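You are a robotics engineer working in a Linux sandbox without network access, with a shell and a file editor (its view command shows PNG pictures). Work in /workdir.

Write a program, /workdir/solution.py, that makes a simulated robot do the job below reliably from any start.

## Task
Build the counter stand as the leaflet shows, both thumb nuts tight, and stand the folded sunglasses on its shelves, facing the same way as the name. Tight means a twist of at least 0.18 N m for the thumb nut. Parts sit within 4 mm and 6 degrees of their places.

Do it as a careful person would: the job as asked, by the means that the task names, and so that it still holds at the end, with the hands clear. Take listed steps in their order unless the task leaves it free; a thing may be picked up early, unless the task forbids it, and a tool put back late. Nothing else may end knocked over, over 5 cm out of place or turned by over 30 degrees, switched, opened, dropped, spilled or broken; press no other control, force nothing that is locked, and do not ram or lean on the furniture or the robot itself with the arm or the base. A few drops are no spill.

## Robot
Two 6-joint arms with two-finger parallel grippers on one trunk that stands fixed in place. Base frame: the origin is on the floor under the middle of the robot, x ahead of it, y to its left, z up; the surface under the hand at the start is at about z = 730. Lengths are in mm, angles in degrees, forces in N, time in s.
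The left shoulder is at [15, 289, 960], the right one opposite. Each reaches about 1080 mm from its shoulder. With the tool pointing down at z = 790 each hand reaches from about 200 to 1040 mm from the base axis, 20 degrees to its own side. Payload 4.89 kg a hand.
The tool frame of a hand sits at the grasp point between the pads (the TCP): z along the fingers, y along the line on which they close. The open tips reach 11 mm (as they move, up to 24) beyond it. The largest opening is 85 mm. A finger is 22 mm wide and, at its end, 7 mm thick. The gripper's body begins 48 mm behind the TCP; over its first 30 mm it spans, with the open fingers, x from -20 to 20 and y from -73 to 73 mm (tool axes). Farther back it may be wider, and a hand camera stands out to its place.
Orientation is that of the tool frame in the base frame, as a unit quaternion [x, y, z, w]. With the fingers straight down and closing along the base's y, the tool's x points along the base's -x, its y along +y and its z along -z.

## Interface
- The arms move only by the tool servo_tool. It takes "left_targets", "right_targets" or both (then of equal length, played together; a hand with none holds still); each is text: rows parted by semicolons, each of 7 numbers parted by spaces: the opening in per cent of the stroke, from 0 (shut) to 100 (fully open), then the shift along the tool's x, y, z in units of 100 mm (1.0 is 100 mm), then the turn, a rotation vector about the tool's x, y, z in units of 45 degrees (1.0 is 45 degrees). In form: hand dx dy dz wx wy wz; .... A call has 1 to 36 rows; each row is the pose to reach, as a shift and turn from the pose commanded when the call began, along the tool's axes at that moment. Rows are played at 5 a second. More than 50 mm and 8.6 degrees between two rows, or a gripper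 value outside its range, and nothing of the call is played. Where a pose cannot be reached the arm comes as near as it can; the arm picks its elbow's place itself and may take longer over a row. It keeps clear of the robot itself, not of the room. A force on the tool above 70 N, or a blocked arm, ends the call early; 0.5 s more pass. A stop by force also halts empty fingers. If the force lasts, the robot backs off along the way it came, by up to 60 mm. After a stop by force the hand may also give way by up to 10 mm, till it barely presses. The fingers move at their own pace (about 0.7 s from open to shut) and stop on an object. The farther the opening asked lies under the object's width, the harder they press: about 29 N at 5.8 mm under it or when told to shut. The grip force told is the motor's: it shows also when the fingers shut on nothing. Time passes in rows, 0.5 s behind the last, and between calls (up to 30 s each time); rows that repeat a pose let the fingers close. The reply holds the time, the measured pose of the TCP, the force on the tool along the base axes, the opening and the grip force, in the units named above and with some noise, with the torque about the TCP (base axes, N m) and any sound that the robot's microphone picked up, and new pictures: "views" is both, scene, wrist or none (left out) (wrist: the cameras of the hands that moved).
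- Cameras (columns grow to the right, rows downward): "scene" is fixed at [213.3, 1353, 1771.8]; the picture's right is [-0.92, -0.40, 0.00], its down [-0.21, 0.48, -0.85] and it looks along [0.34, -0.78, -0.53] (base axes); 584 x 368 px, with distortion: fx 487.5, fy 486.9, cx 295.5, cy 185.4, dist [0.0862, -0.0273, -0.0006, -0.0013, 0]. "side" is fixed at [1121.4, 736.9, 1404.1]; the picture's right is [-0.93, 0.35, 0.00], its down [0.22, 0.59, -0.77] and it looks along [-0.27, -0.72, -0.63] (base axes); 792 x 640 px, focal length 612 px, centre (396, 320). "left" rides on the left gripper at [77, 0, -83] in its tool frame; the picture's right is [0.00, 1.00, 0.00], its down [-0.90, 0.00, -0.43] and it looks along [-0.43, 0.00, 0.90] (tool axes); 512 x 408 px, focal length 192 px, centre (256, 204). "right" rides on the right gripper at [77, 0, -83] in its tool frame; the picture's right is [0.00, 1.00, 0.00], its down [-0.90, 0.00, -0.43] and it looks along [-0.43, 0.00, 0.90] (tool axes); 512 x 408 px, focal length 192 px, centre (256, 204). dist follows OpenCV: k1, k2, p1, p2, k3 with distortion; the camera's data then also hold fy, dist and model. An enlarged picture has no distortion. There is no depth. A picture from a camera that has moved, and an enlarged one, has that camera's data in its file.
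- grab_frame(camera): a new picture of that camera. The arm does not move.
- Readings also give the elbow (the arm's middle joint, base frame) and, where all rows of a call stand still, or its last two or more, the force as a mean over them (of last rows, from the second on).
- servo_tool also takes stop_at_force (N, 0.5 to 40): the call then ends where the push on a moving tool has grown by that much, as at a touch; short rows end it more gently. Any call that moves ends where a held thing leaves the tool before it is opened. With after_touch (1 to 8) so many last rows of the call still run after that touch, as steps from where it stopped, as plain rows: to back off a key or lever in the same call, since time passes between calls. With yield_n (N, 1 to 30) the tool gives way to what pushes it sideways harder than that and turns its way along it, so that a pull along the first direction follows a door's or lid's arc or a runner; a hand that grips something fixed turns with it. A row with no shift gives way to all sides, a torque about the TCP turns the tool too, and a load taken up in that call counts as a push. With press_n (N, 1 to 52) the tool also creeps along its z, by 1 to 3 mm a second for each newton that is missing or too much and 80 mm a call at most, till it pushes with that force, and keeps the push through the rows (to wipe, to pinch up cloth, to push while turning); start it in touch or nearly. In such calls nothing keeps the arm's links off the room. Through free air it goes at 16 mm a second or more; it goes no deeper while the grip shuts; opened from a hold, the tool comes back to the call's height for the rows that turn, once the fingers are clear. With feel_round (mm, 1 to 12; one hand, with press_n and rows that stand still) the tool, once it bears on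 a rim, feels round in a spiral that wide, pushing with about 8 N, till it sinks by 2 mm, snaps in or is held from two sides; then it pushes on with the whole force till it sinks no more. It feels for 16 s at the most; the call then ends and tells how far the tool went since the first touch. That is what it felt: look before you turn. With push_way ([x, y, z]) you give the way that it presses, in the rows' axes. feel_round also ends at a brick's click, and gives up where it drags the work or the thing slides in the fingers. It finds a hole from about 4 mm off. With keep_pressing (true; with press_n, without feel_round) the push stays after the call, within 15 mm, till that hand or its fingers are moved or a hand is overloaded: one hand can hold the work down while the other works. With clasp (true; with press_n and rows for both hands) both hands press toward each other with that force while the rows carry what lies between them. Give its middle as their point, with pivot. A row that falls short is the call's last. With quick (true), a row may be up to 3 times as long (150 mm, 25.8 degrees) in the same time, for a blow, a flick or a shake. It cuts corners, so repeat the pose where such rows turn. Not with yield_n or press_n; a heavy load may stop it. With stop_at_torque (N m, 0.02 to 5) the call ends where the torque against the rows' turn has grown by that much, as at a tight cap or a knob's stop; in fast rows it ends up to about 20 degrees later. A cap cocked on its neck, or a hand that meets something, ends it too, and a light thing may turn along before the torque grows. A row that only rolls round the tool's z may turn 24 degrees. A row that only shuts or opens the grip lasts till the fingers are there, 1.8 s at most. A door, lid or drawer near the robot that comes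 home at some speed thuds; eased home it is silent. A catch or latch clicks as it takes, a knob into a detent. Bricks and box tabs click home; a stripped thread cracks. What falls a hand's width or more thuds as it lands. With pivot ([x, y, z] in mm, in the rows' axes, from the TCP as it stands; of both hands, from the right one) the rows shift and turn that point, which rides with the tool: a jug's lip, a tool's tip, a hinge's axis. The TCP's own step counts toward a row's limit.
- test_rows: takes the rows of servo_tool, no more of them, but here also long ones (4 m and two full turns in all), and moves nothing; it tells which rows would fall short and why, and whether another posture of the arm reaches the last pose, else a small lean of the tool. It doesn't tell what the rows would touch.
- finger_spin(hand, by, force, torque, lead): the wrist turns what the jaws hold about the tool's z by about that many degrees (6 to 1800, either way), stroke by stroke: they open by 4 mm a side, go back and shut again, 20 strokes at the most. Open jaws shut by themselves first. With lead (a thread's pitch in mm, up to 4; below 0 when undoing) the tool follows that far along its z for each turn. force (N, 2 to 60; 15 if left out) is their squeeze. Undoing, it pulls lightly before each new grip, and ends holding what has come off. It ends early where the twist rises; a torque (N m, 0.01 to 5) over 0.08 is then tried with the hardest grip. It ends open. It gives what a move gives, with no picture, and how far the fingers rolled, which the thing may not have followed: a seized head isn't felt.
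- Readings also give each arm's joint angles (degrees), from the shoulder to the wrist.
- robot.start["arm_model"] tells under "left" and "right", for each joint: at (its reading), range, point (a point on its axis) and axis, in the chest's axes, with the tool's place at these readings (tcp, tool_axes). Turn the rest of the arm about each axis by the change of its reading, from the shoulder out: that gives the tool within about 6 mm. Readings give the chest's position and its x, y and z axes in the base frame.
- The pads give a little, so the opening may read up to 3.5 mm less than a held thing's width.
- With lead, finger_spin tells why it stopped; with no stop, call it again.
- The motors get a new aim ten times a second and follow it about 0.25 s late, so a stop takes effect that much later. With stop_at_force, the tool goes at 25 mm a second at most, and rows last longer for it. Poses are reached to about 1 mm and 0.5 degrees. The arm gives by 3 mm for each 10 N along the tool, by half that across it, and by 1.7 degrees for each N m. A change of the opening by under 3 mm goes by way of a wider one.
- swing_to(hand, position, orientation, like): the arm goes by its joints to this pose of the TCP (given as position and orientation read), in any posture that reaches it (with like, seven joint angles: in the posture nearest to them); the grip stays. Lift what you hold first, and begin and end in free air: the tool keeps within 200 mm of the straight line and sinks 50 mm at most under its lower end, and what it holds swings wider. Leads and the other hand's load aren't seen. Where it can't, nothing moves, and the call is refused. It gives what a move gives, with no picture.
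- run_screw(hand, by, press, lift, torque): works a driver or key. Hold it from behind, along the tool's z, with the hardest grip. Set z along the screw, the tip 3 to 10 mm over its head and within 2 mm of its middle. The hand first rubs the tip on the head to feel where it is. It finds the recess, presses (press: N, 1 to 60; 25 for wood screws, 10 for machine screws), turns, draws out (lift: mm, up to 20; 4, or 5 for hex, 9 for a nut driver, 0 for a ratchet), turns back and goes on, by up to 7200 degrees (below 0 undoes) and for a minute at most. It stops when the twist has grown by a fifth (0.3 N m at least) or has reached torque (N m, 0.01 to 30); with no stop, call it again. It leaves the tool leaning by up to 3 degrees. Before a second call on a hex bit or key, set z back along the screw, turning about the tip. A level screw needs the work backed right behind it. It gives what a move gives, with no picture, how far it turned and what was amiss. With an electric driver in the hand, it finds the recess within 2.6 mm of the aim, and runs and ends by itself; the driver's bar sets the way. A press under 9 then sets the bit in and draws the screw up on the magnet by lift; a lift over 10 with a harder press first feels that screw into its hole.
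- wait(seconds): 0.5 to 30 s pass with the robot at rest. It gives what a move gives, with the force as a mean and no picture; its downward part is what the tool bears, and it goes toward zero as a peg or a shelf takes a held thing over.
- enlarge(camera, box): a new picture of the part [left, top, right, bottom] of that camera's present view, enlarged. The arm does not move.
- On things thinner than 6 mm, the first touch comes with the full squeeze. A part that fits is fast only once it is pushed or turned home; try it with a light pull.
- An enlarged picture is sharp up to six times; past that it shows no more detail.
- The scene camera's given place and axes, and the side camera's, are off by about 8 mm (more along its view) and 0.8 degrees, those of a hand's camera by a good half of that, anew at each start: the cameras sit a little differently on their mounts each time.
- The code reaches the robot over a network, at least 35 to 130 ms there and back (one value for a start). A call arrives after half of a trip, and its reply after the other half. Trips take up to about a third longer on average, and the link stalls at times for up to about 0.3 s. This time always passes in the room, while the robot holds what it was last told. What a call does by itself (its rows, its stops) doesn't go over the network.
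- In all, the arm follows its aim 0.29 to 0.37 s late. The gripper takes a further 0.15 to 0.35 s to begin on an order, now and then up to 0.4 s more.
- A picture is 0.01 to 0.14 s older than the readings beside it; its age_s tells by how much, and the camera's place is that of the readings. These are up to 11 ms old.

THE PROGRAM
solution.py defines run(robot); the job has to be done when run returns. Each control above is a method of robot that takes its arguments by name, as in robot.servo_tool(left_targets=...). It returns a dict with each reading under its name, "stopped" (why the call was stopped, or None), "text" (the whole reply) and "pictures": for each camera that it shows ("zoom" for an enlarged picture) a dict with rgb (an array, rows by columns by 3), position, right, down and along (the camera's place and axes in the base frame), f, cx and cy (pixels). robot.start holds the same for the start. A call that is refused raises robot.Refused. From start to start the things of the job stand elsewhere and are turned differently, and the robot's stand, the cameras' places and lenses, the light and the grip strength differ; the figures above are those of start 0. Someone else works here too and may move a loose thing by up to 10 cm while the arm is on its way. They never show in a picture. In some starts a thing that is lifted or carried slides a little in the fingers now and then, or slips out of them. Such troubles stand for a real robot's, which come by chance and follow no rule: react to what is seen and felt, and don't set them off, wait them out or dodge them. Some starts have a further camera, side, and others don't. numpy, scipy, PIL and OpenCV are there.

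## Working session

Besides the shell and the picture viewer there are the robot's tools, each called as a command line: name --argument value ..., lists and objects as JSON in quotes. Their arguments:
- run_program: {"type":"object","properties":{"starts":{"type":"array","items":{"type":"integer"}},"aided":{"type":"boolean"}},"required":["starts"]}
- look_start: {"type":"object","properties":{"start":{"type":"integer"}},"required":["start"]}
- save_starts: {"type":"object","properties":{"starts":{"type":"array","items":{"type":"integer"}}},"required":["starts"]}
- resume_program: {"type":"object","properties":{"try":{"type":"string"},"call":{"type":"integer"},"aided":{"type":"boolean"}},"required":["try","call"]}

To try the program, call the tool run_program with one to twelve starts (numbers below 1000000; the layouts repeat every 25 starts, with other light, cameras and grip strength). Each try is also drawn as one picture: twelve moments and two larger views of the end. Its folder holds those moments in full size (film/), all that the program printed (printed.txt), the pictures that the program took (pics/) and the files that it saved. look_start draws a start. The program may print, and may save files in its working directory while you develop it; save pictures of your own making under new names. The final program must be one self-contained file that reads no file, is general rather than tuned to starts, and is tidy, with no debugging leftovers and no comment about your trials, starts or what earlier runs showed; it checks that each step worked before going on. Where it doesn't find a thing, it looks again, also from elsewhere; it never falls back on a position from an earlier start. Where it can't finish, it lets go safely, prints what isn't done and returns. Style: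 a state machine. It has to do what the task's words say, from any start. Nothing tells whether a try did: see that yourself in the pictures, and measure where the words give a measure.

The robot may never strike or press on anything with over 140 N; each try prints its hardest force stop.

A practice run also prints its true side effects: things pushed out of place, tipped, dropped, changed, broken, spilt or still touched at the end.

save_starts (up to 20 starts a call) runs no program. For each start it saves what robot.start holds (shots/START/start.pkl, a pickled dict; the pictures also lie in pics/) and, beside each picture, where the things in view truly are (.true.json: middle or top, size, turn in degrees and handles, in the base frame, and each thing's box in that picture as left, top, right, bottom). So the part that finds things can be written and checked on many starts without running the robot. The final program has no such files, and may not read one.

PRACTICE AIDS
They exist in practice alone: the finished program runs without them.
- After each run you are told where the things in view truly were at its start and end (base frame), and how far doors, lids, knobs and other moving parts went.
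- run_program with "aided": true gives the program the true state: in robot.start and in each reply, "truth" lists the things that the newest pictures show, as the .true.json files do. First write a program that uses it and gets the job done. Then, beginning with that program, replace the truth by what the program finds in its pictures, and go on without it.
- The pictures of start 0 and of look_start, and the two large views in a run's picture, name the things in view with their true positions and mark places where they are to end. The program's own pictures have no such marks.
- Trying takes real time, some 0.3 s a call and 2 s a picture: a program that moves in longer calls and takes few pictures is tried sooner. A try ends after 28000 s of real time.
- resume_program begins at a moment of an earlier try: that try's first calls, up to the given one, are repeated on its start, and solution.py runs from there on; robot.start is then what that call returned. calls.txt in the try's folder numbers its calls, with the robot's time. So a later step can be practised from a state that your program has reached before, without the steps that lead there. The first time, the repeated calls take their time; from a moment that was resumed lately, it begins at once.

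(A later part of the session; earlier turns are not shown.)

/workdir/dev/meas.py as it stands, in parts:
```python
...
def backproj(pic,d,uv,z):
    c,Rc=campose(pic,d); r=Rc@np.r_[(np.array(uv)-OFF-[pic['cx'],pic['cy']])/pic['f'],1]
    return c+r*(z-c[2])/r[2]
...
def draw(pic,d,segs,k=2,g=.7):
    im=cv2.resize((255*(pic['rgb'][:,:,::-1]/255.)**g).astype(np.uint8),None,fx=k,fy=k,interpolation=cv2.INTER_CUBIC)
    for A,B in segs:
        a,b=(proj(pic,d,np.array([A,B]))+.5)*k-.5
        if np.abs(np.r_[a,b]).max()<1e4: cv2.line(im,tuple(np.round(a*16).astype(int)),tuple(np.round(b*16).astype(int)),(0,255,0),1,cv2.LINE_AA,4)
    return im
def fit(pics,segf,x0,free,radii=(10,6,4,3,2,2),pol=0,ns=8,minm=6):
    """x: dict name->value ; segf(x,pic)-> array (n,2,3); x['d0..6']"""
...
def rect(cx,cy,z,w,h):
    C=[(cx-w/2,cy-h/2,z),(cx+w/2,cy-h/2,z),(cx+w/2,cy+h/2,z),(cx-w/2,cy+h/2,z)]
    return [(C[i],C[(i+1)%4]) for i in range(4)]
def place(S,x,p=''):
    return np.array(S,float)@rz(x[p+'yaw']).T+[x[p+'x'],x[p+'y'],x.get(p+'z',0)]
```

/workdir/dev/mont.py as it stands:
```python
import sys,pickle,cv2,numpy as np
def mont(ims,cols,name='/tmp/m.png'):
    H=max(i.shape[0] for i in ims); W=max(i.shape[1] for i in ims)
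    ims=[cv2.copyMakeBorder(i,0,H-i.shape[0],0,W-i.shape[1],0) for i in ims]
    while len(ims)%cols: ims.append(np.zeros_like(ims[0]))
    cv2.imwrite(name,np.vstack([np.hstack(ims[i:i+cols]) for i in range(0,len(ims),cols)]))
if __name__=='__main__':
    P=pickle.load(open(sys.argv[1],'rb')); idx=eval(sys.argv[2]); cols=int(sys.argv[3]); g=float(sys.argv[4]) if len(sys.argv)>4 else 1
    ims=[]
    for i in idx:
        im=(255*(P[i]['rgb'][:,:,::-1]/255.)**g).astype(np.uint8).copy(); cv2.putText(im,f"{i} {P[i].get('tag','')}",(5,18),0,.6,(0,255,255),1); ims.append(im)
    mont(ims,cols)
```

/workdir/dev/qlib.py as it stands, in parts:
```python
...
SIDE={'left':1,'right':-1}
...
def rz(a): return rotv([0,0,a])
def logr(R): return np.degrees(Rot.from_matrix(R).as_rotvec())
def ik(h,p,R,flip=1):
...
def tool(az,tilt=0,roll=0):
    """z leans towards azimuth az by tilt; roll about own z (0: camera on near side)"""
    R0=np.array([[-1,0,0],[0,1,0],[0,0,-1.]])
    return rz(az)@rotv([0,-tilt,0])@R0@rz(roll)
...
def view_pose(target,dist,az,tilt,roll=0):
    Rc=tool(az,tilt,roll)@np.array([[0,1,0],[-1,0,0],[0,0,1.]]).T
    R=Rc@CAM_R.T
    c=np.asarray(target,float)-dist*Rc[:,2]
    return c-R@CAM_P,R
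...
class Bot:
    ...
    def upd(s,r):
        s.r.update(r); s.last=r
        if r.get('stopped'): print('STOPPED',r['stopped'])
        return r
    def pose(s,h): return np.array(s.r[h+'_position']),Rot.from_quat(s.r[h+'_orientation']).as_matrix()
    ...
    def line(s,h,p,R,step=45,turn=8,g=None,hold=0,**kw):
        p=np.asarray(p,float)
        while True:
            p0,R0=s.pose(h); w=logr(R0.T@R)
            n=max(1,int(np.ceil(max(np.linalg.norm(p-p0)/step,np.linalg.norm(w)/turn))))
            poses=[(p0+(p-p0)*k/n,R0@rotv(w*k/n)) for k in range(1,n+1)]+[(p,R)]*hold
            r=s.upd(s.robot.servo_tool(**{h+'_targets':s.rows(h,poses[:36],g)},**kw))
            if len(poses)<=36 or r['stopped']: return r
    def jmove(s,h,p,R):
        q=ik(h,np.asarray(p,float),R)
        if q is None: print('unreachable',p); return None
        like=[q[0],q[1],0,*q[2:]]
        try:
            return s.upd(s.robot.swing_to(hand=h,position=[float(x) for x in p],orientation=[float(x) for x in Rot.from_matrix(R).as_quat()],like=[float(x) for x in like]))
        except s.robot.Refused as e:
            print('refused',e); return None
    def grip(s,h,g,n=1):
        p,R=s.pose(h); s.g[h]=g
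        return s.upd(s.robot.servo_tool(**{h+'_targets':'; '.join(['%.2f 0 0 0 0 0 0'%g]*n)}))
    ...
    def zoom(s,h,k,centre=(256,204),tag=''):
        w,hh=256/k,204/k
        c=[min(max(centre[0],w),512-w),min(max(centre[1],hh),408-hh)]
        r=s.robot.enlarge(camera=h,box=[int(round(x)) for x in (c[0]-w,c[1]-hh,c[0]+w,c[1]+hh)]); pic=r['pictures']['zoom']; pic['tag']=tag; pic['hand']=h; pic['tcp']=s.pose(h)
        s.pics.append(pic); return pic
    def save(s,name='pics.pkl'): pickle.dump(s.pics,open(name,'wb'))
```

View /tmp/m.png

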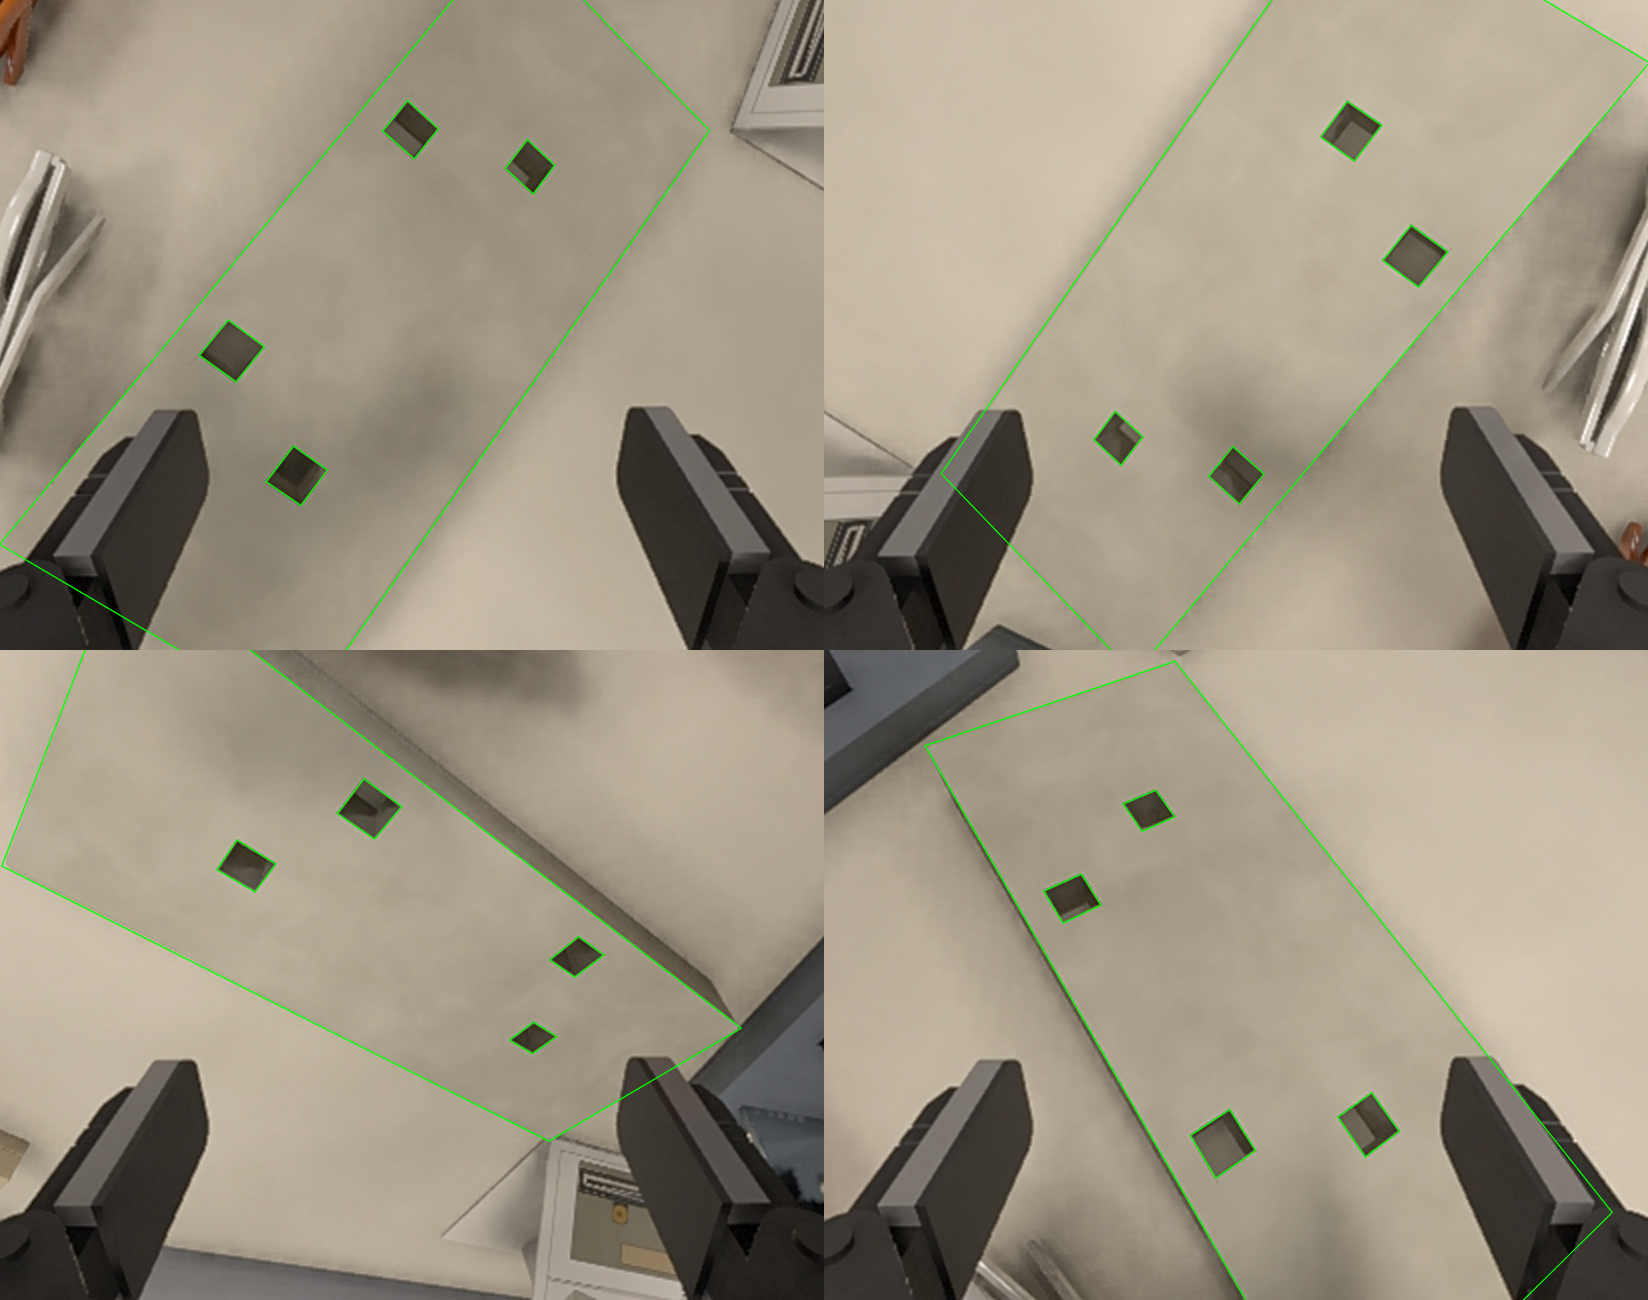

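```bash
cd /workdir/dev; cat > m2.py <<'E'
from meas import *
import meas
from mont import mont
P=pickle.load(open('../runs/006_start0/pics.pkl','rb'))
def segs(x,pic):
    S=[]
    for sg in(-1,1):
        S+=rect(sg*x['a'],x['ya'],0,x['s'],x['s'])+rect(sg*x['b'],x['yb'],0,x['s2'],x['s2'])
    return place(S,x)
x=pickle.load(open('cal0.pkl','rb')); x.update(a=62,b=88,yb=-6,ya=48,z=766,d2=1.5,x=832,yaw=71.5,d5=.1,s=18.4,s2=18.4)
DD=['d%d'%i for i in range(6)]
x,d=fit(P[:4],segs,x,['x','y','yaw','s','s2']+DD,radii=(5,4,3,2,2),pol=0)
y,_=fit(P[:4],segs,x,['x','y','z','yaw','s','s2']+DD,radii=(2,2),pol=0)
y,_=fit(P[:4],segs,x,['x','y','z','yaw','s','s2','a','yb']+DD,radii=(2,2),pol=0)
def outline(x,pic): return place(rect(x['ox'],x['oy'],0,x['L'],x['W']),x)
x.update(ox=0,oy=0,L=340,W=140)
y,_=fit(P[:4],outline,x,['ox','oy','L','W'],radii=(4,3,2,2),ns=40,minm=2)
pickle.dump(x,open('cal0.pkl','wb'))
# shelf: frame at the boss hole
def local(i,uv,z,c,yaw): return (backproj(P[i],d,uv,z)-c)@rz(yaw)
c=np.array([760,-460,730])
for nm,uv,z in [('hole',(257,139),750),('holeTL',(240,123),750),('bossTL',(225,109),750),('bossBR',(288,171),750),('lipTL',(60,190),740),('lipBR',(457,274),740),('lipTR',(456,186),740),('lipBL',(61,278),740)]:
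    print(nm,local(4,uv,z,c,105))
ims=[cv2.resize((255*(P[i]['rgb'][:,:,::-1]/255.)**.45).astype(np.uint8),None,fx=2,fy=2,interpolation=cv2.INTER_CUBIC) for i in (4,6,5,7)]
mont([ims[0][150:650],ims[1][230:730],ims[2][150:650],ims[3][150:650]],2)
E
python3 m2.py
```

```text
n 512 sigma 0.183 x=831.864(0.015) y=-104.613(0.016) yaw=71.096(0.078) s=18.384(0.025) s2=18.295(0.026) d0=0.203(0.133) d1=0.970(0.130) d2=0.583(0.049) d3=-0.188(0.028) d4=-0.168(0.029) d5=0.520(0.078)
n 512 sigma 0.131 x=832.113(0.019) y=-104.529(0.012) z=765.324(0.045) yaw=71.297(0.050) s=18.378(0.017) s2=18.292(0.018) d0=0.299(0.092) d1=0.977(0.091) d2=1.235(0.055) d3=-0.178(0.020) d4=-0.191(0.020) d5=0.326(0.050)
n 512 sigma 0.131 x=832.088(0.022) y=-104.530(0.012) z=765.319(0.045) yaw=71.369(0.060) s=18.380(0.017) s2=18.297(0.018) a=61.992(0.016) yb=-6.048(0.020) d0=0.274(0.092) d1=0.956(0.092) d2=1.199(0.060) d3=-0.182(0.020) d4=-0.185(0.020) d5=0.252(0.060)
n 572 sigma 0.373 ox=0.353(0.037) oy=-0.294(0.038) L=340.654(0.075) W=140.537(0.075)
hole [-0.48 21.12 20.  ]
holeTL [-6.91 27.28 20.  ]
bossTL [-12.57  32.68  20.  ]
bossBR [11.21  8.81 20.  ]
lipTL [-79.95   2.72  10.  ]
lipBR [ 79.44 -32.62  10.  ]
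lipTR [79.35  2.77 10.  ]
lipBL [-79.92 -32.72  10.  ]
```

View /tmp/m.png

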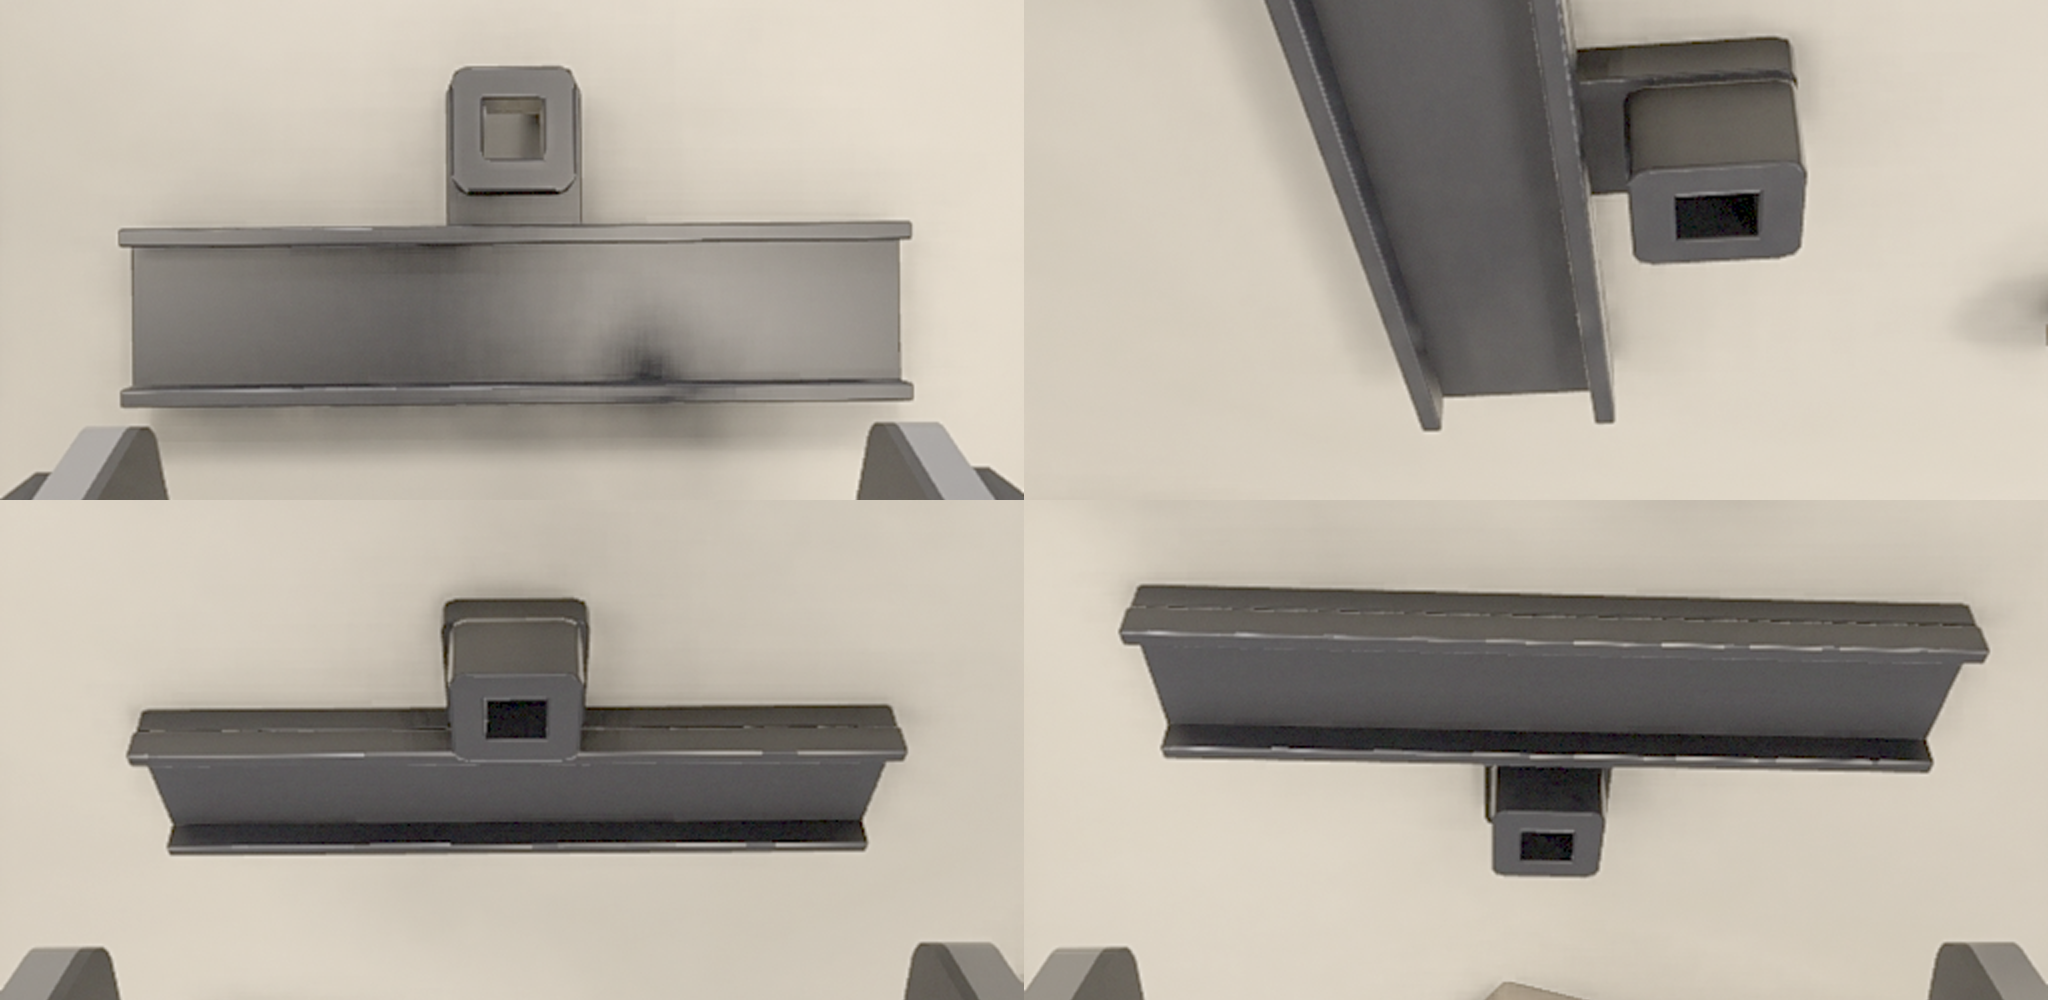

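```bash
cd /workdir/dev; cat > m3.py <<'E'
from meas import *
import meas
from mont import mont
P=pickle.load(open('../runs/006_start0/pics.pkl','rb'))
x0=pickle.load(open('cal0.pkl','rb')); x0={k:v for k,v in x0.items() if k[0]=='d'}
x0.update(d0=.3,d1=.98,d2=1.23,d3=-.178,d4=-.19,d5=.33)
def segs(x,pic):
    c=(pic['position']-np.array([x['x'],x['y'],730]))@rz(x['yaw'])
    S=rect(0,0,x['hb'],x['h'],x['h'])
    S+=[(np.array(a)*[1,1,1]*.8+np.array(b)*.2,np.array(a)*.2+np.array(b)*.8) for a,b in rect(0,0,x['hb'],x['b'],x['b'])]
    L=x['L']/2
    for y in (x['y0'],x['y0']+x['t'],x['y1']-x['t'],x['y1']): S.append(((-L,y,x['hl']),(L,y,x['hl'])))
    for sg in(-1,1): S.append(((sg*L,x['y0']+5,x['hp']),(sg*L,x['y1']-5,x['hp'])))
    if c[1]>0: S+=[((-L,x['y1'],0),(-16,x['y1'],0)),((16,x['y1'],0),(L,x['y1'],0)),((-10,x['yt'],0),(10,x['yt'],0))]
    if c[0]<-90: S+=[((-x['wt'],-15,0),(-x['wt'],10,0))]
    return place(S,x)
x=dict(x0,x=739.7,y=-465.9,z=729.5,yaw=105,hb=20,h=12.4,b=24,L=158,y0=-53.5,y1=-18.5,t=3,hl=12,hp=6,yt=12.5,wt=13.5)
x,d=fit(P[4:7],segs,x,['x','y','yaw'],radii=(5,4,3),ns=12)
x,d=fit(P[4:7],segs,x,['x','y','yaw','hb','h','b','L','y0','y1','t','hl','hp','yt','wt'],radii=(4,3,2,2),ns=12)
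ims=[draw(p,d,segs(x,p),2,.5)[150:700] for p in P[4:7]]
def nsegs(x,pic):
    a=np.radians(np.arange(15)*360/14)
    C=np.c_[x['r']*np.cos(a),x['r']*np.sin(a),0*a+x['h']]
    H=np.c_[x['rh']*np.cos(a),x['rh']*np.sin(a),0*a+x['h']]
    return place([(C[i],C[i+1]) for i in range(14)]+[(H[i],H[i+1]) for i in range(14)],x)
y=dict(x0,x=654,y=-422,z=729.5,yaw=-154,r=14,h=16,rh=3.2)
y,d=fit(P[8:10],nsegs,y,['x','y','yaw','r','h','rh'],radii=(8,5,3,2,2),ns=4)
ims.append(draw(P[9],d,nsegs(y,P[9])[:14].tolist()+nsegs(dict(y,h=4),P[9])[:14].tolist()+nsegs(dict(y,h=0,r=9),P[9])[:14].tolist(),2,.7)[150:700])
mont(ims,2)
E
python3 m3.py
```

```text
n 534 sigma 1.22 x=739.544(0.056) y=-465.705(0.074) yaw=105.196(0.114)
n 530 sigma 0.46 x=739.493(0.022) y=-465.750(0.027) yaw=105.216(0.034) hb=20.332(0.034) h=11.267(0.049) b=23.855(0.046) L=157.335(0.181) y0=-53.864(0.059) y1=-18.128(0.046) t=3.549(0.074) hl=12.674(0.086) hp=6.418(0.099) yt=11.521(0.070) wt=13.377(0.071)
n 218 sigma 0.791 x=653.679(0.038) y=-423.377(0.034) yaw=-157.690(1.596) r=13.622(0.041) h=16.700(0.040) rh=3.780(0.028)
```

View /tmp/m.png

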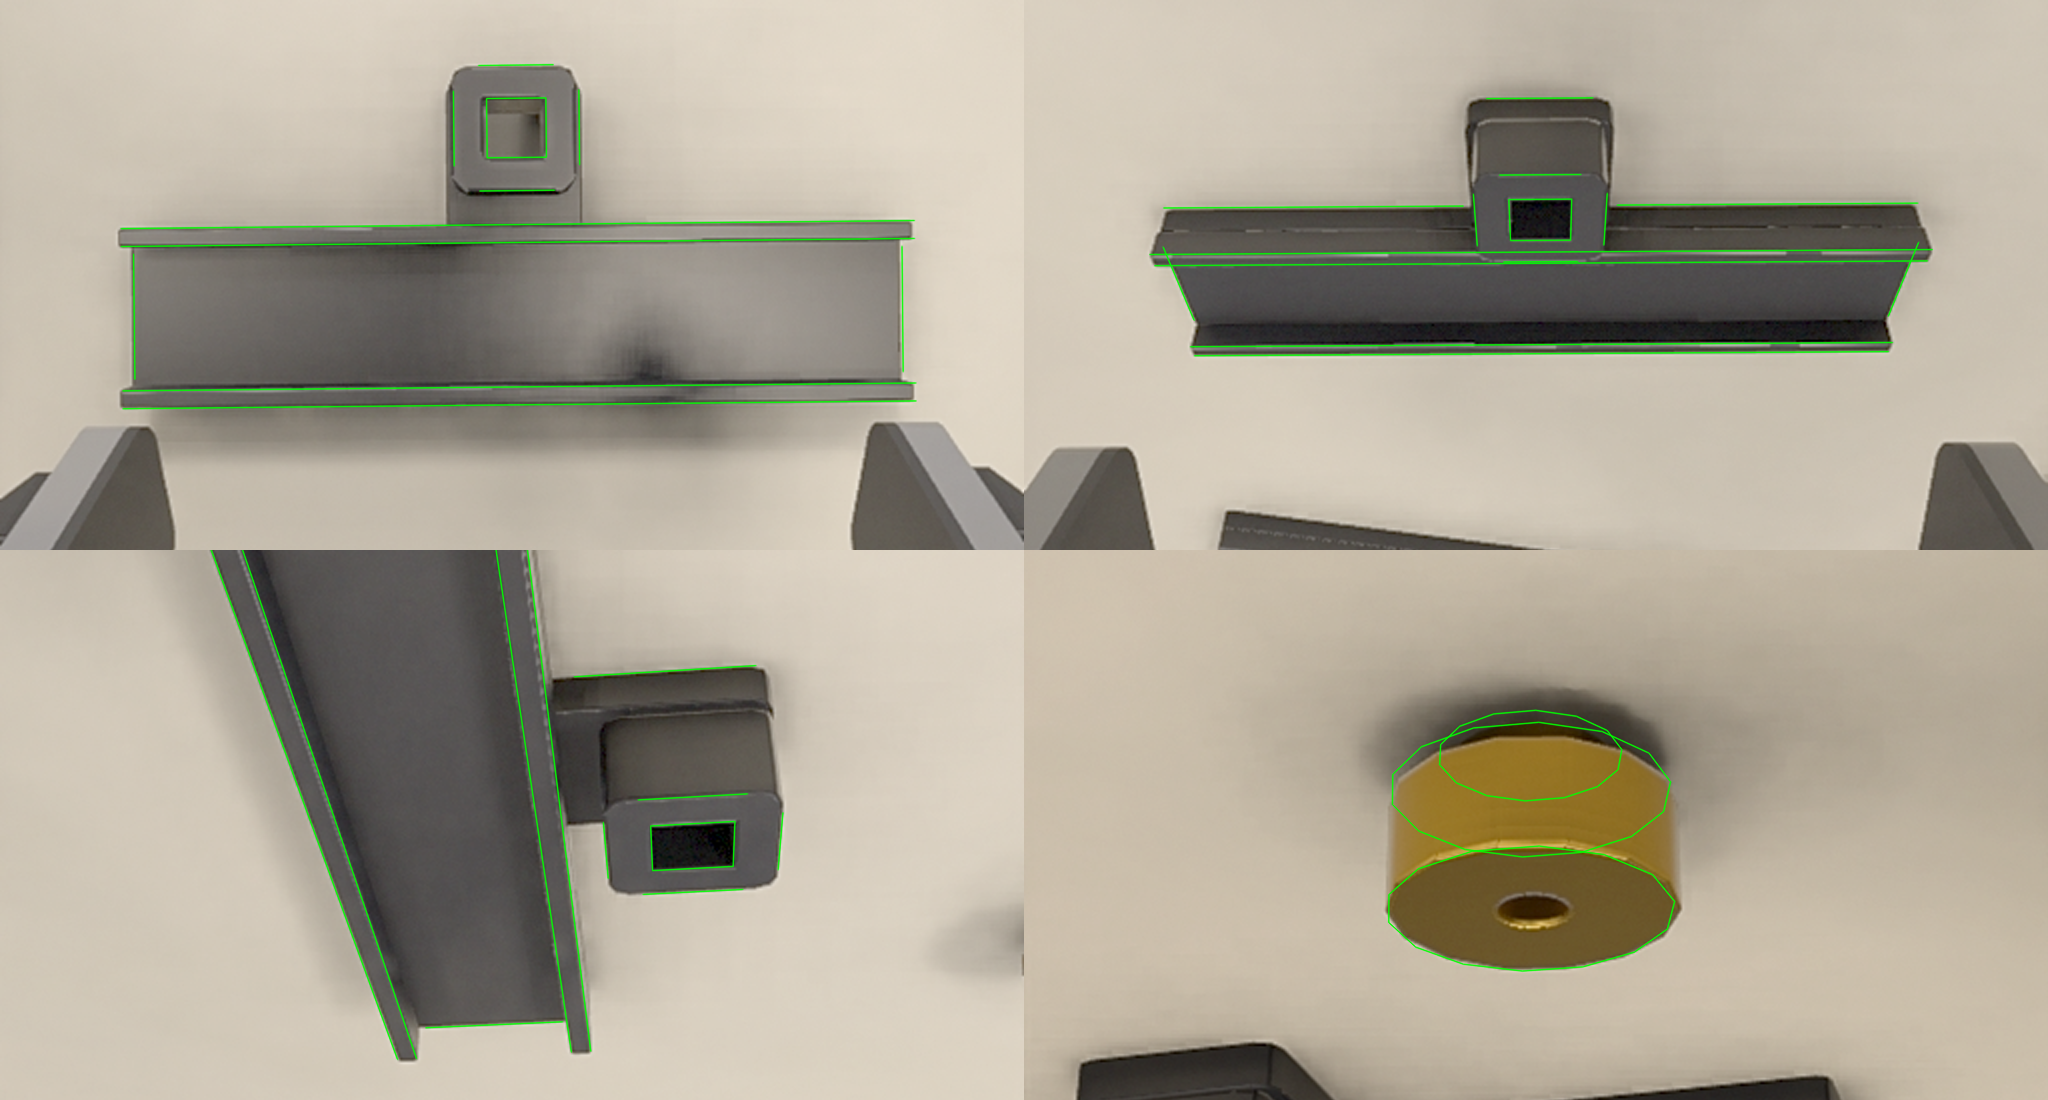

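```bash
cd /workdir/dev; cat > lay.py <<'E'
import json,glob,pickle
import numpy as np
def layout(s):
    T={}
    for f in glob.glob(f'/workdir/shots/{s}/pics/*.true.json'):
        for t in json.load(open(f))['things']:
            if 'temple' in t['name']: continue
            T[(t['name'],tuple(t['centre']))]=t
    return [T[k] for k in sorted(T)]
def get(L,n): return [t for t in L if t['name']==n]
E
cat > r1.py <<'E'
from qlib import *
from lay import *
for s in range(25):
    L=layout(s); f=get(L,'concrete foot')[0]; c=np.array(f['centre']); R=rz(f['yaw'])
    D=lambda p:'%4d/%4d'%(np.hypot(p[0]-60,p[1]-420),np.hypot(p[0]-60,p[1]+420))
    H=[c+R@[x,y,0] for x,y in((-88,-6),(88,-6),(-62,48),(62,48),(0,48))]
    nut=[''.join(h[0] for h in SIDE if ik(h,np.r_[H[i][:2],z],tool(0)) is not None) for i,z in((0,850),(1,905))]
    lf=get(L,'leaflet'); 
    print('%2d'%s,'%5d'%f['yaw'],*[D(p) for p in H],nut,'| long',D(get(L,'long maple post')[0]['centre']),'short',D(get(L,'short maple post')[0]['centre']),'mir',D(get(L,'mirror panel')[0]['centre']),[(t['centre'],t['yaw'],t['size']) for t in lf])
E
python3 r1.py
```

```text
 0    71  965/ 783  919/ 898  905/ 757  871/ 842  886/ 798 ['r', 'r'] | long  733/ 884 short  697/ 939 mir  858/1037 []
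 1    96 1009/ 874  905/ 926  951/ 827  874/ 866  912/ 845 ['r', ''] | long  765/1028 short  737/1078 mir  897/1182 []
 2   107  987/ 843  854/ 864  934/ 790  837/ 806  885/ 796 ['r', 'lr'] | long  698/ 882 short  638/ 915 mir  789/1042 []
 3   -90  900/ 882  998/ 817  960/ 919 1025/ 876  991/ 896 ['lr', 'r'] | long  743/ 942 short  730/1010 mir  887/1084 []
 4    -2  947/ 772 1093/ 939  937/ 816 1043/ 931  989/ 873 ['r', ''] | long  740/ 905 short  726/ 974 mir  884/1045 []
 5   -91  899/ 884  994/ 815  959/ 920 1022/ 875  989/ 896 ['lr', 'r'] | long  753/ 894 short  721/ 950 mir  880/1046 []
 6  -100  948/ 915 1019/ 827 1008/ 946 1055/ 887 1030/ 915 ['r', 'r'] | long  656/ 861 short  633/ 930 mir  792/1002 []
 7   -94  847/ 929  920/ 835  907/ 958  956/ 895  929/ 925 ['l', 'r'] | long  785/1023 short  750/1068 mir  909/1180 []
 8   -90  870/ 906  960/ 831  930/ 941  990/ 890  959/ 914 ['lr', 'r'] | long  708/ 905 short  692/ 973 mir  850/1046 []
 9    91  983/ 842  889/ 911  924/ 800  855/ 851  888/ 824 ['r', 'l'] | long  769/ 943 short  723/ 984 mir  881/1102 []
10   -81  814/ 875  926/ 819  873/ 915  949/ 877  909/ 894 ['lr', 'r'] | long  748/ 975 short  703/1014 mir  861/1133 []
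11   -83  821/ 875  929/ 814  880/ 913  953/ 872  915/ 891 ['lr', 'r'] | long  617/ 933 short  628/1015 mir  773/1047 []
12   -89  833/ 949  913/ 863  893/ 980  946/ 923  918/ 950 ['l', 'r'] | long  687/ 966 short  643/1009 mir  802/1125 []
13   -91  879/ 906  967/ 830  939/ 941  998/ 890  967/ 913 ['lr', 'r'] | long  780/ 953 short  724/ 981 mir  877/1112 []
14    80  938/ 822  878/ 926  878/ 791  833/ 868  854/ 828 ['r', 'l'] | long  758/ 960 short  713/1001 mir  871/1119 []
15   -78  918/ 904 1040/ 876  976/ 950 1059/ 932 1017/ 939 ['r', 'r'] | long  669/ 884 short  650/ 952 mir  809/1024 []
16  -101  829/ 942  877/ 825  887/ 963  919/ 884  901/ 922 ['l', 'lr'] | long  675/1007 short  696/1089 mir  834/1119 []
17   177 1122/1003  969/ 838 1125/ 962 1020/ 843 1072/ 902 ['', 'r'] | long  839/ 858 short  768/ 869 mir  904/1015 []
18   -94  914/ 902  999/ 826  974/ 936 1031/ 885 1001/ 909 ['lr', 'r'] | long  770/ 977 short  764/1046 mir  919/1115 []
19   -92  822/ 928  898/ 834  882/ 957  933/ 894  905/ 924 ['l', 'lr'] | long  627/ 982 short  659/1069 mir  786/1073 []
20   -92  857/ 916  939/ 831  917/ 948  972/ 891  943/ 918 ['l', 'r'] | long  682/ 953 short  628/ 987 mir  783/1113 []
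21   -92  895/ 904  983/ 829  955/ 939 1015/ 889  983/ 912 ['lr', 'r'] | long  775/ 963 short  736/1009 mir  896/1121 []
22    89  999/ 797  900/ 862  941/ 754  868/ 802  903/ 776 ['r', 'lr'] | long  765/ 991 short  806/1080 mir  924/1073 []
23   -95  923/ 845 1017/ 776  982/ 881 1046/ 835 1013/ 856 ['r', 'r'] | long  786/ 873 short  747/ 924 mir  906/1027 []
24   -82  814/ 878  924/ 818  873/ 917  947/ 877  909/ 895 ['lr', 'r'] | long  741/ 993 short  745/1068 mir  895/1124 []
```

```bash
cd /workdir/dev; cat > e3.py <<'E'
def run(robot):
    b=Bot(robot); h='right'
    def st(tag):
        r=b.r; print(tag,'t',r['t'],r[h+'_position'],'F',r[h+'_force'],'T',r[h+'_torque'],'w',r[h+'_gripper_width'],r[h+'_finger_force'],{k:v for k,v in b.last.items() if not k.startswith(('left','right','chest','text','pictures','truth')) and k!='t'})
    def tr(name):
        p=robot.grab_frame(camera='side'); print([(t['name'],t['centre'],t.get('yaw'),t.get('tilt')) for t in p.get('truth',[]) if name in t['name']])
    def goto(p,R,**kw):
        b.line(h,p,R,hold=3,**kw); e=np.asarray(p)-b.pose(h)[0]; print('err',e,logr(R@b.pose(h)[1].T))
    b.jmove('left',[420,520,1050],tool(0))
    R=tool(4,30); G=np.array([740,146,838.])-8*R[:,2]
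    b.jmove(h,G-90*R[:,2]+[0,0,60],R)
    goto(G-70*R[:,2],R,g=55); b.zoom(h,1.5,tag='pre')
    goto(G,R); st('at'); b.grip(h,0); st('shut'); b.grip(h,0,3); st('shut2')
    goto(G+[0,0,60],R,step=15); st('lifted'); b.zoom(h,1.5,tag='held'); 
    goto(G+[-100,-100,150],R); st('show')
    c=G+[-100,-100,150]-60*R[:,2]
    p,Rv=view_pose(c,330,-86,88,0); b.jmove('left',p,Rv); b.line('left',p,Rv,hold=4); b.zoom('left',1.8,tag='gripper')
    b.jmove('left',[420,520,1050],tool(0))
    H=np.array([832.1,-104.55,766])+rz(71.3)@[88,-6,0]
    R2=tool(-18.7,30); G2=H+[0,0,838-736.]-8*R2[:,2]
    goto(G2+[0,0,60],R2); goto(G2+[0,0,5],R2); st('above'); b.zoom(h,2.5,(256,190),tag='above')
    goto(G2-[0,0,25],R2,stop_at_force=6,step=5); st('ins')
    b.upd(robot.wait(seconds=.5)); st('wait'); b.zoom(h,2.5,(256,190),tag='in')
    if b.pose(h)[0][2]>G2[2]-5:
        p,Rc=b.pose(h)
        b.upd(robot.servo_tool(right_targets='0 0 0 0 0 0 0; 0 0 0 0 0 0 0',press_n=10,feel_round=3,push_way=[float(v) for v in Rc.T@[0,0,-1]])); st('feel'); print(b.last['text'])
        b.zoom(h,2.5,(256,190),tag='felt')
    print('G2',G2)
    b.grip(h,55,2); st('open'); p,Rc=b.pose(h); goto(p-60*Rc[:,2],Rc); b.zoom(h,2,tag='done'); tr('long')
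    goto(p-60*Rc[:,2]+[0,0,80],Rc)
    b.save()
E
cat qlib.py e3.py > ../solution.py
```

```text
(no output)
```

run_program --starts '[0]' --aided true

```text
start 0: the program ran to its end; ended at 37 s after 27 calls; force stops 0; side effects: none; picture: runs/007_start0/film.png
truly, at the start (base frame, mm): concrete foot middle [832.0, -104.0, 748.0], turned 71.0 degrees; short maple post middle [733.0, 236.0, 787.0], turned -86.0 degrees; small shelf middle [760.0, -460.0, 740.0], turned 105.0 degrees; sample sunglasses middle [639.0, -13.0, 752.0], turned -98.0 degrees; long maple post middle [740.0, 146.0, 814.0], turned -86.0 degrees; small shelf middle [949.0, -441.0, 740.0], turned -92.0 degrees; sample sunglasses middle [677.0, -167.0, 751.0], turned -90.0 degrees; grooved upright middle [808.0, 241.0, 825.0], turned -86.0 degrees; grooved upright middle [815.0, 152.0, 825.0], turned 94.0 degrees; mirror panel middle [890.0, 202.0, 801.0], turned -86.0 degrees; name board middle [1116.0, -389.0, 746.0], turned -117.0 degrees; thumb nut middle [637.0, -238.0, 738.0], turned -61.0 degrees; thumb nut middle [654.0, -422.0, 738.0], turned -154.0 degrees; orange sample sunglasses left temple middle [648.0, -11.0, 757.0], turned to 88.0 degrees (shut 88.0, open 0.0); orange sample sunglasses right temple middle [652.0, -19.0, 757.0], turned to 87.6 degrees (shut 88.0, open 0.0); drilled block middle [808.0, 196.0, 743.0], turned -86.0 degrees
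truly, at the end (base frame, mm): concrete foot middle [832.0, -104.0, 748.0], turned 71.0 degrees; short maple post middle [733.0, 236.0, 787.0], turned -86.0 degrees; small shelf middle [760.0, -460.0, 740.0], turned 105.0 degrees; sample sunglasses middle [639.0, -13.0, 752.0], turned -98.0 degrees; long maple post middle [866.0, -22.0, 816.0], turned -108.0 degrees; small shelf middle [949.0, -441.0, 740.0], turned -92.0 degrees; sample sunglasses middle [677.0, -167.0, 751.0], turned -90.0 degrees; grooved upright middle [808.0, 241.0, 825.0], turned -86.0 degrees; grooved upright middle [815.0, 152.0, 825.0], turned 94.0 degrees; mirror panel middle [890.0, 202.0, 801.0], turned -86.0 degrees; name board middle [1116.0, -389.0, 746.0], turned -117.0 degrees; thumb nut middle [637.0, -238.0, 738.0], turned -61.0 degrees; thumb nut middle [654.0, -422.0, 738.0], turned -154.0 degrees; orange sample sunglasses right temple middle [652.0, -19.0, 757.0], turned to 87.6 degrees (shut 88.0, open 0.0); orange sample sunglasses left temple middle [648.0, -11.0, 757.0], turned to 88.0 degrees (shut 88.0, open 0.0); white sample sunglasses left temple middle [686.0, -163.0, 756.0], turned to 88.0 degrees (shut 88.0, open 0.0)
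truly, parts that move: orange sample sunglasses left temple turns from 88 (shut) to 0 (open) degrees: 88 at the start, 88 to 88 on the way, 88 at the end; orange sample sunglasses right temple turns from 88 (shut) to 0 (open) degrees: 87.6 at the start, 87.6 to 87.6 on the way, 87.6 at the end; white sample sunglasses right temple turns from 88 (shut) to 0 (open) degrees: 87.6 at the start, 87.6 to 87.6 on the way, 87.6 at the end; white sample sunglasses left temple turns from 88 (shut) to 0 (open) degrees: 88 at the start, 88 to 88 on the way, 88 at the end
he commanded pose now lies on the row's line, as far along as the tool got
err [ -0.09  -1.04 -23.07] [-0.19  0.1   0.3 ]
ins t 27.1 [862.3, -20.8, 873.0] F [0.2, 0.5, 0.6] T [-0.04, 0.02, -0.02] w 18.0 29.2 {'stopped': "stopped in row 4 (right hand): the force on the tool changed by as much as was asked; the commanded pose now lies on the row's line, as far along as the tool got", 'stopped in row 4 (right hand)': "the force on the tool changed by as much as was asked; the commanded pose now lies on the row's line, as far along as the tool got"}
wait t 28.2 [862.1, -20.7, 873.3] F [-0.2, 0.1, -0.8] T [-0.01, -0.02, 0.01] w 18.0 29.0 {'stopped': None}
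STOPPED stopped in row 2 (right hand): it sank and bears again, or is held from two sides; the commanded pose is now the measured one
feel t 31.8 [861.3, -20.5, 847.3] F [0.6, 0.6, 0.4] T [-0.02, -0.05, 0.01] w 18.0 28.8 {'stopped': 'stopped in row 2 (right hand): it sank and bears again, or is held from two sides; the commanded pose is now the measured one', 'the right tool went since the first touch': [-0.3, 0.1, -25.2], 'stopped in row 2 (right hand)': 'it sank and bears again, or is held from two sides; the commanded pose is now the measured one'}
t: 31.8
left_position: [420.0, 520.0, 1050.0]
left_orientation: [0.0, 1.0, 0.0, -0.001]
left_force: [-0.8, -0.3, -0.6]
left_mean force: [-0.2, 0.1, -0.07]
left_torque: [-0.02, 0.02, 0.0]
left_gripper_width: 85.1
left_finger_force: 0.1
left_joint angles: [-36.5, -18.8, 0.0, 119.1, 100.3, 90.1, -36.5]
left_elbow: [-47.2, 334.6, 1363.6]
right_position: [861.3, -20.5, 847.3]
right_orientation: [0.155, 0.953, -0.043, 0.256]
right_force: [0.6, 0.6, 0.4]
right_mean force: [-0.62, -0.32, 3.68]
right_torque: [-0.02, -0.05, 0.01]
right_gripper_width: 18.0
right_finger_force: 28.8
right_joint angles: [23.1, 57.6, 0.0, 58.2, 139.1, 109.6, 37.6]
right_elbow: [385.3, -275.6, 1191.6]
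right joints allow a turn about the tool's z of: [130.0, -210.0]
the right tool went since the first touch: [-0.3, 0.1, -25.2]
chest position: [0.1, 0.1, 959.9]
chest axes: [[1.0, 0.0, 0.0], [0.0, 1.0, 0.0], [0.0, 0.0, 1.0]]
stopped in row 2 (right hand): it sank and bears again, or is held from two sides; the commanded pose is now the measured one
G2 [862.21 -21.84 874.93]
open t 33.5 [861.3, -20.6, 847.3] F [-0.7, 0.3, 0.3] T [0.0, 0.04, 0.03] w 46.9 0.1 {'stopped': None}
err [ 0.73  1.3  -1.03] [0. 0. 0.]
[('long maple post', [866.0, -22.0, 816.0], -108.0, 0)]
err [-2.37 -0.6   0.57] [0. 0. 0.]
```

```bash
cd /workdir; R=$(ls -d runs/* | tail -1); head -12 $R/printed.txt;  python3 dev/mont.py $R/pics.pkl 'range(len(P))' 3 0.7
```

```text
err [-2.1  -2.82  2.05] [-0.13  0.26 -0.42]
err [ 1.31  1.32 -0.57] [-0.26 -0.21  0.13]
at t 7.4 [734.7, 144.4, 845.5] F [-0.3, 0.3, -0.1] T [-0.01, -0.02, -0.03] w 47.1 0.0 {'stopped': None}
shut t 8.9 [734.7, 144.4, 845.6] F [-0.1, 0.0, 0.7] T [0.02, -0.01, 0.0] w 18.0 29.2 {'stopped': None}
shut2 t 10.2 [734.7, 144.4, 845.6] F [-0.8, -0.5, 0.4] T [-0.03, 0.03, -0.01] w 18.0 29.0 {'stopped': None}
err [-0.79  1.22 -0.37] [0.2  0.05 0.14]
lifted t 12.4 [736.8, 144.5, 905.3] F [0.1, 0.6, -0.5] T [-0.01, 0.0, 0.01] w 18.0 28.9 {'stopped': None}
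err [ 2.91  1.02 -0.77] [ 0.01  0.16 -0.03]
show t 14.6 [633.1, 44.7, 995.7] F [-0.7, -0.4, 0.1] T [0.02, 0.03, 0.0] w 18.0 28.0 {'stopped': None}
err [-2.69  1.06 -3.57] [ 0.02 -0.19 -0.22]
err [-1.69 -1.94  0.73] [-0.28  0.26  0.29]
above t 25.8 [863.9, -19.9, 879.2] F [0.1, -0.2, 0.6] T [0.04, 0.01, -0.03] w 18.0 29.1 {'stopped': None}
```

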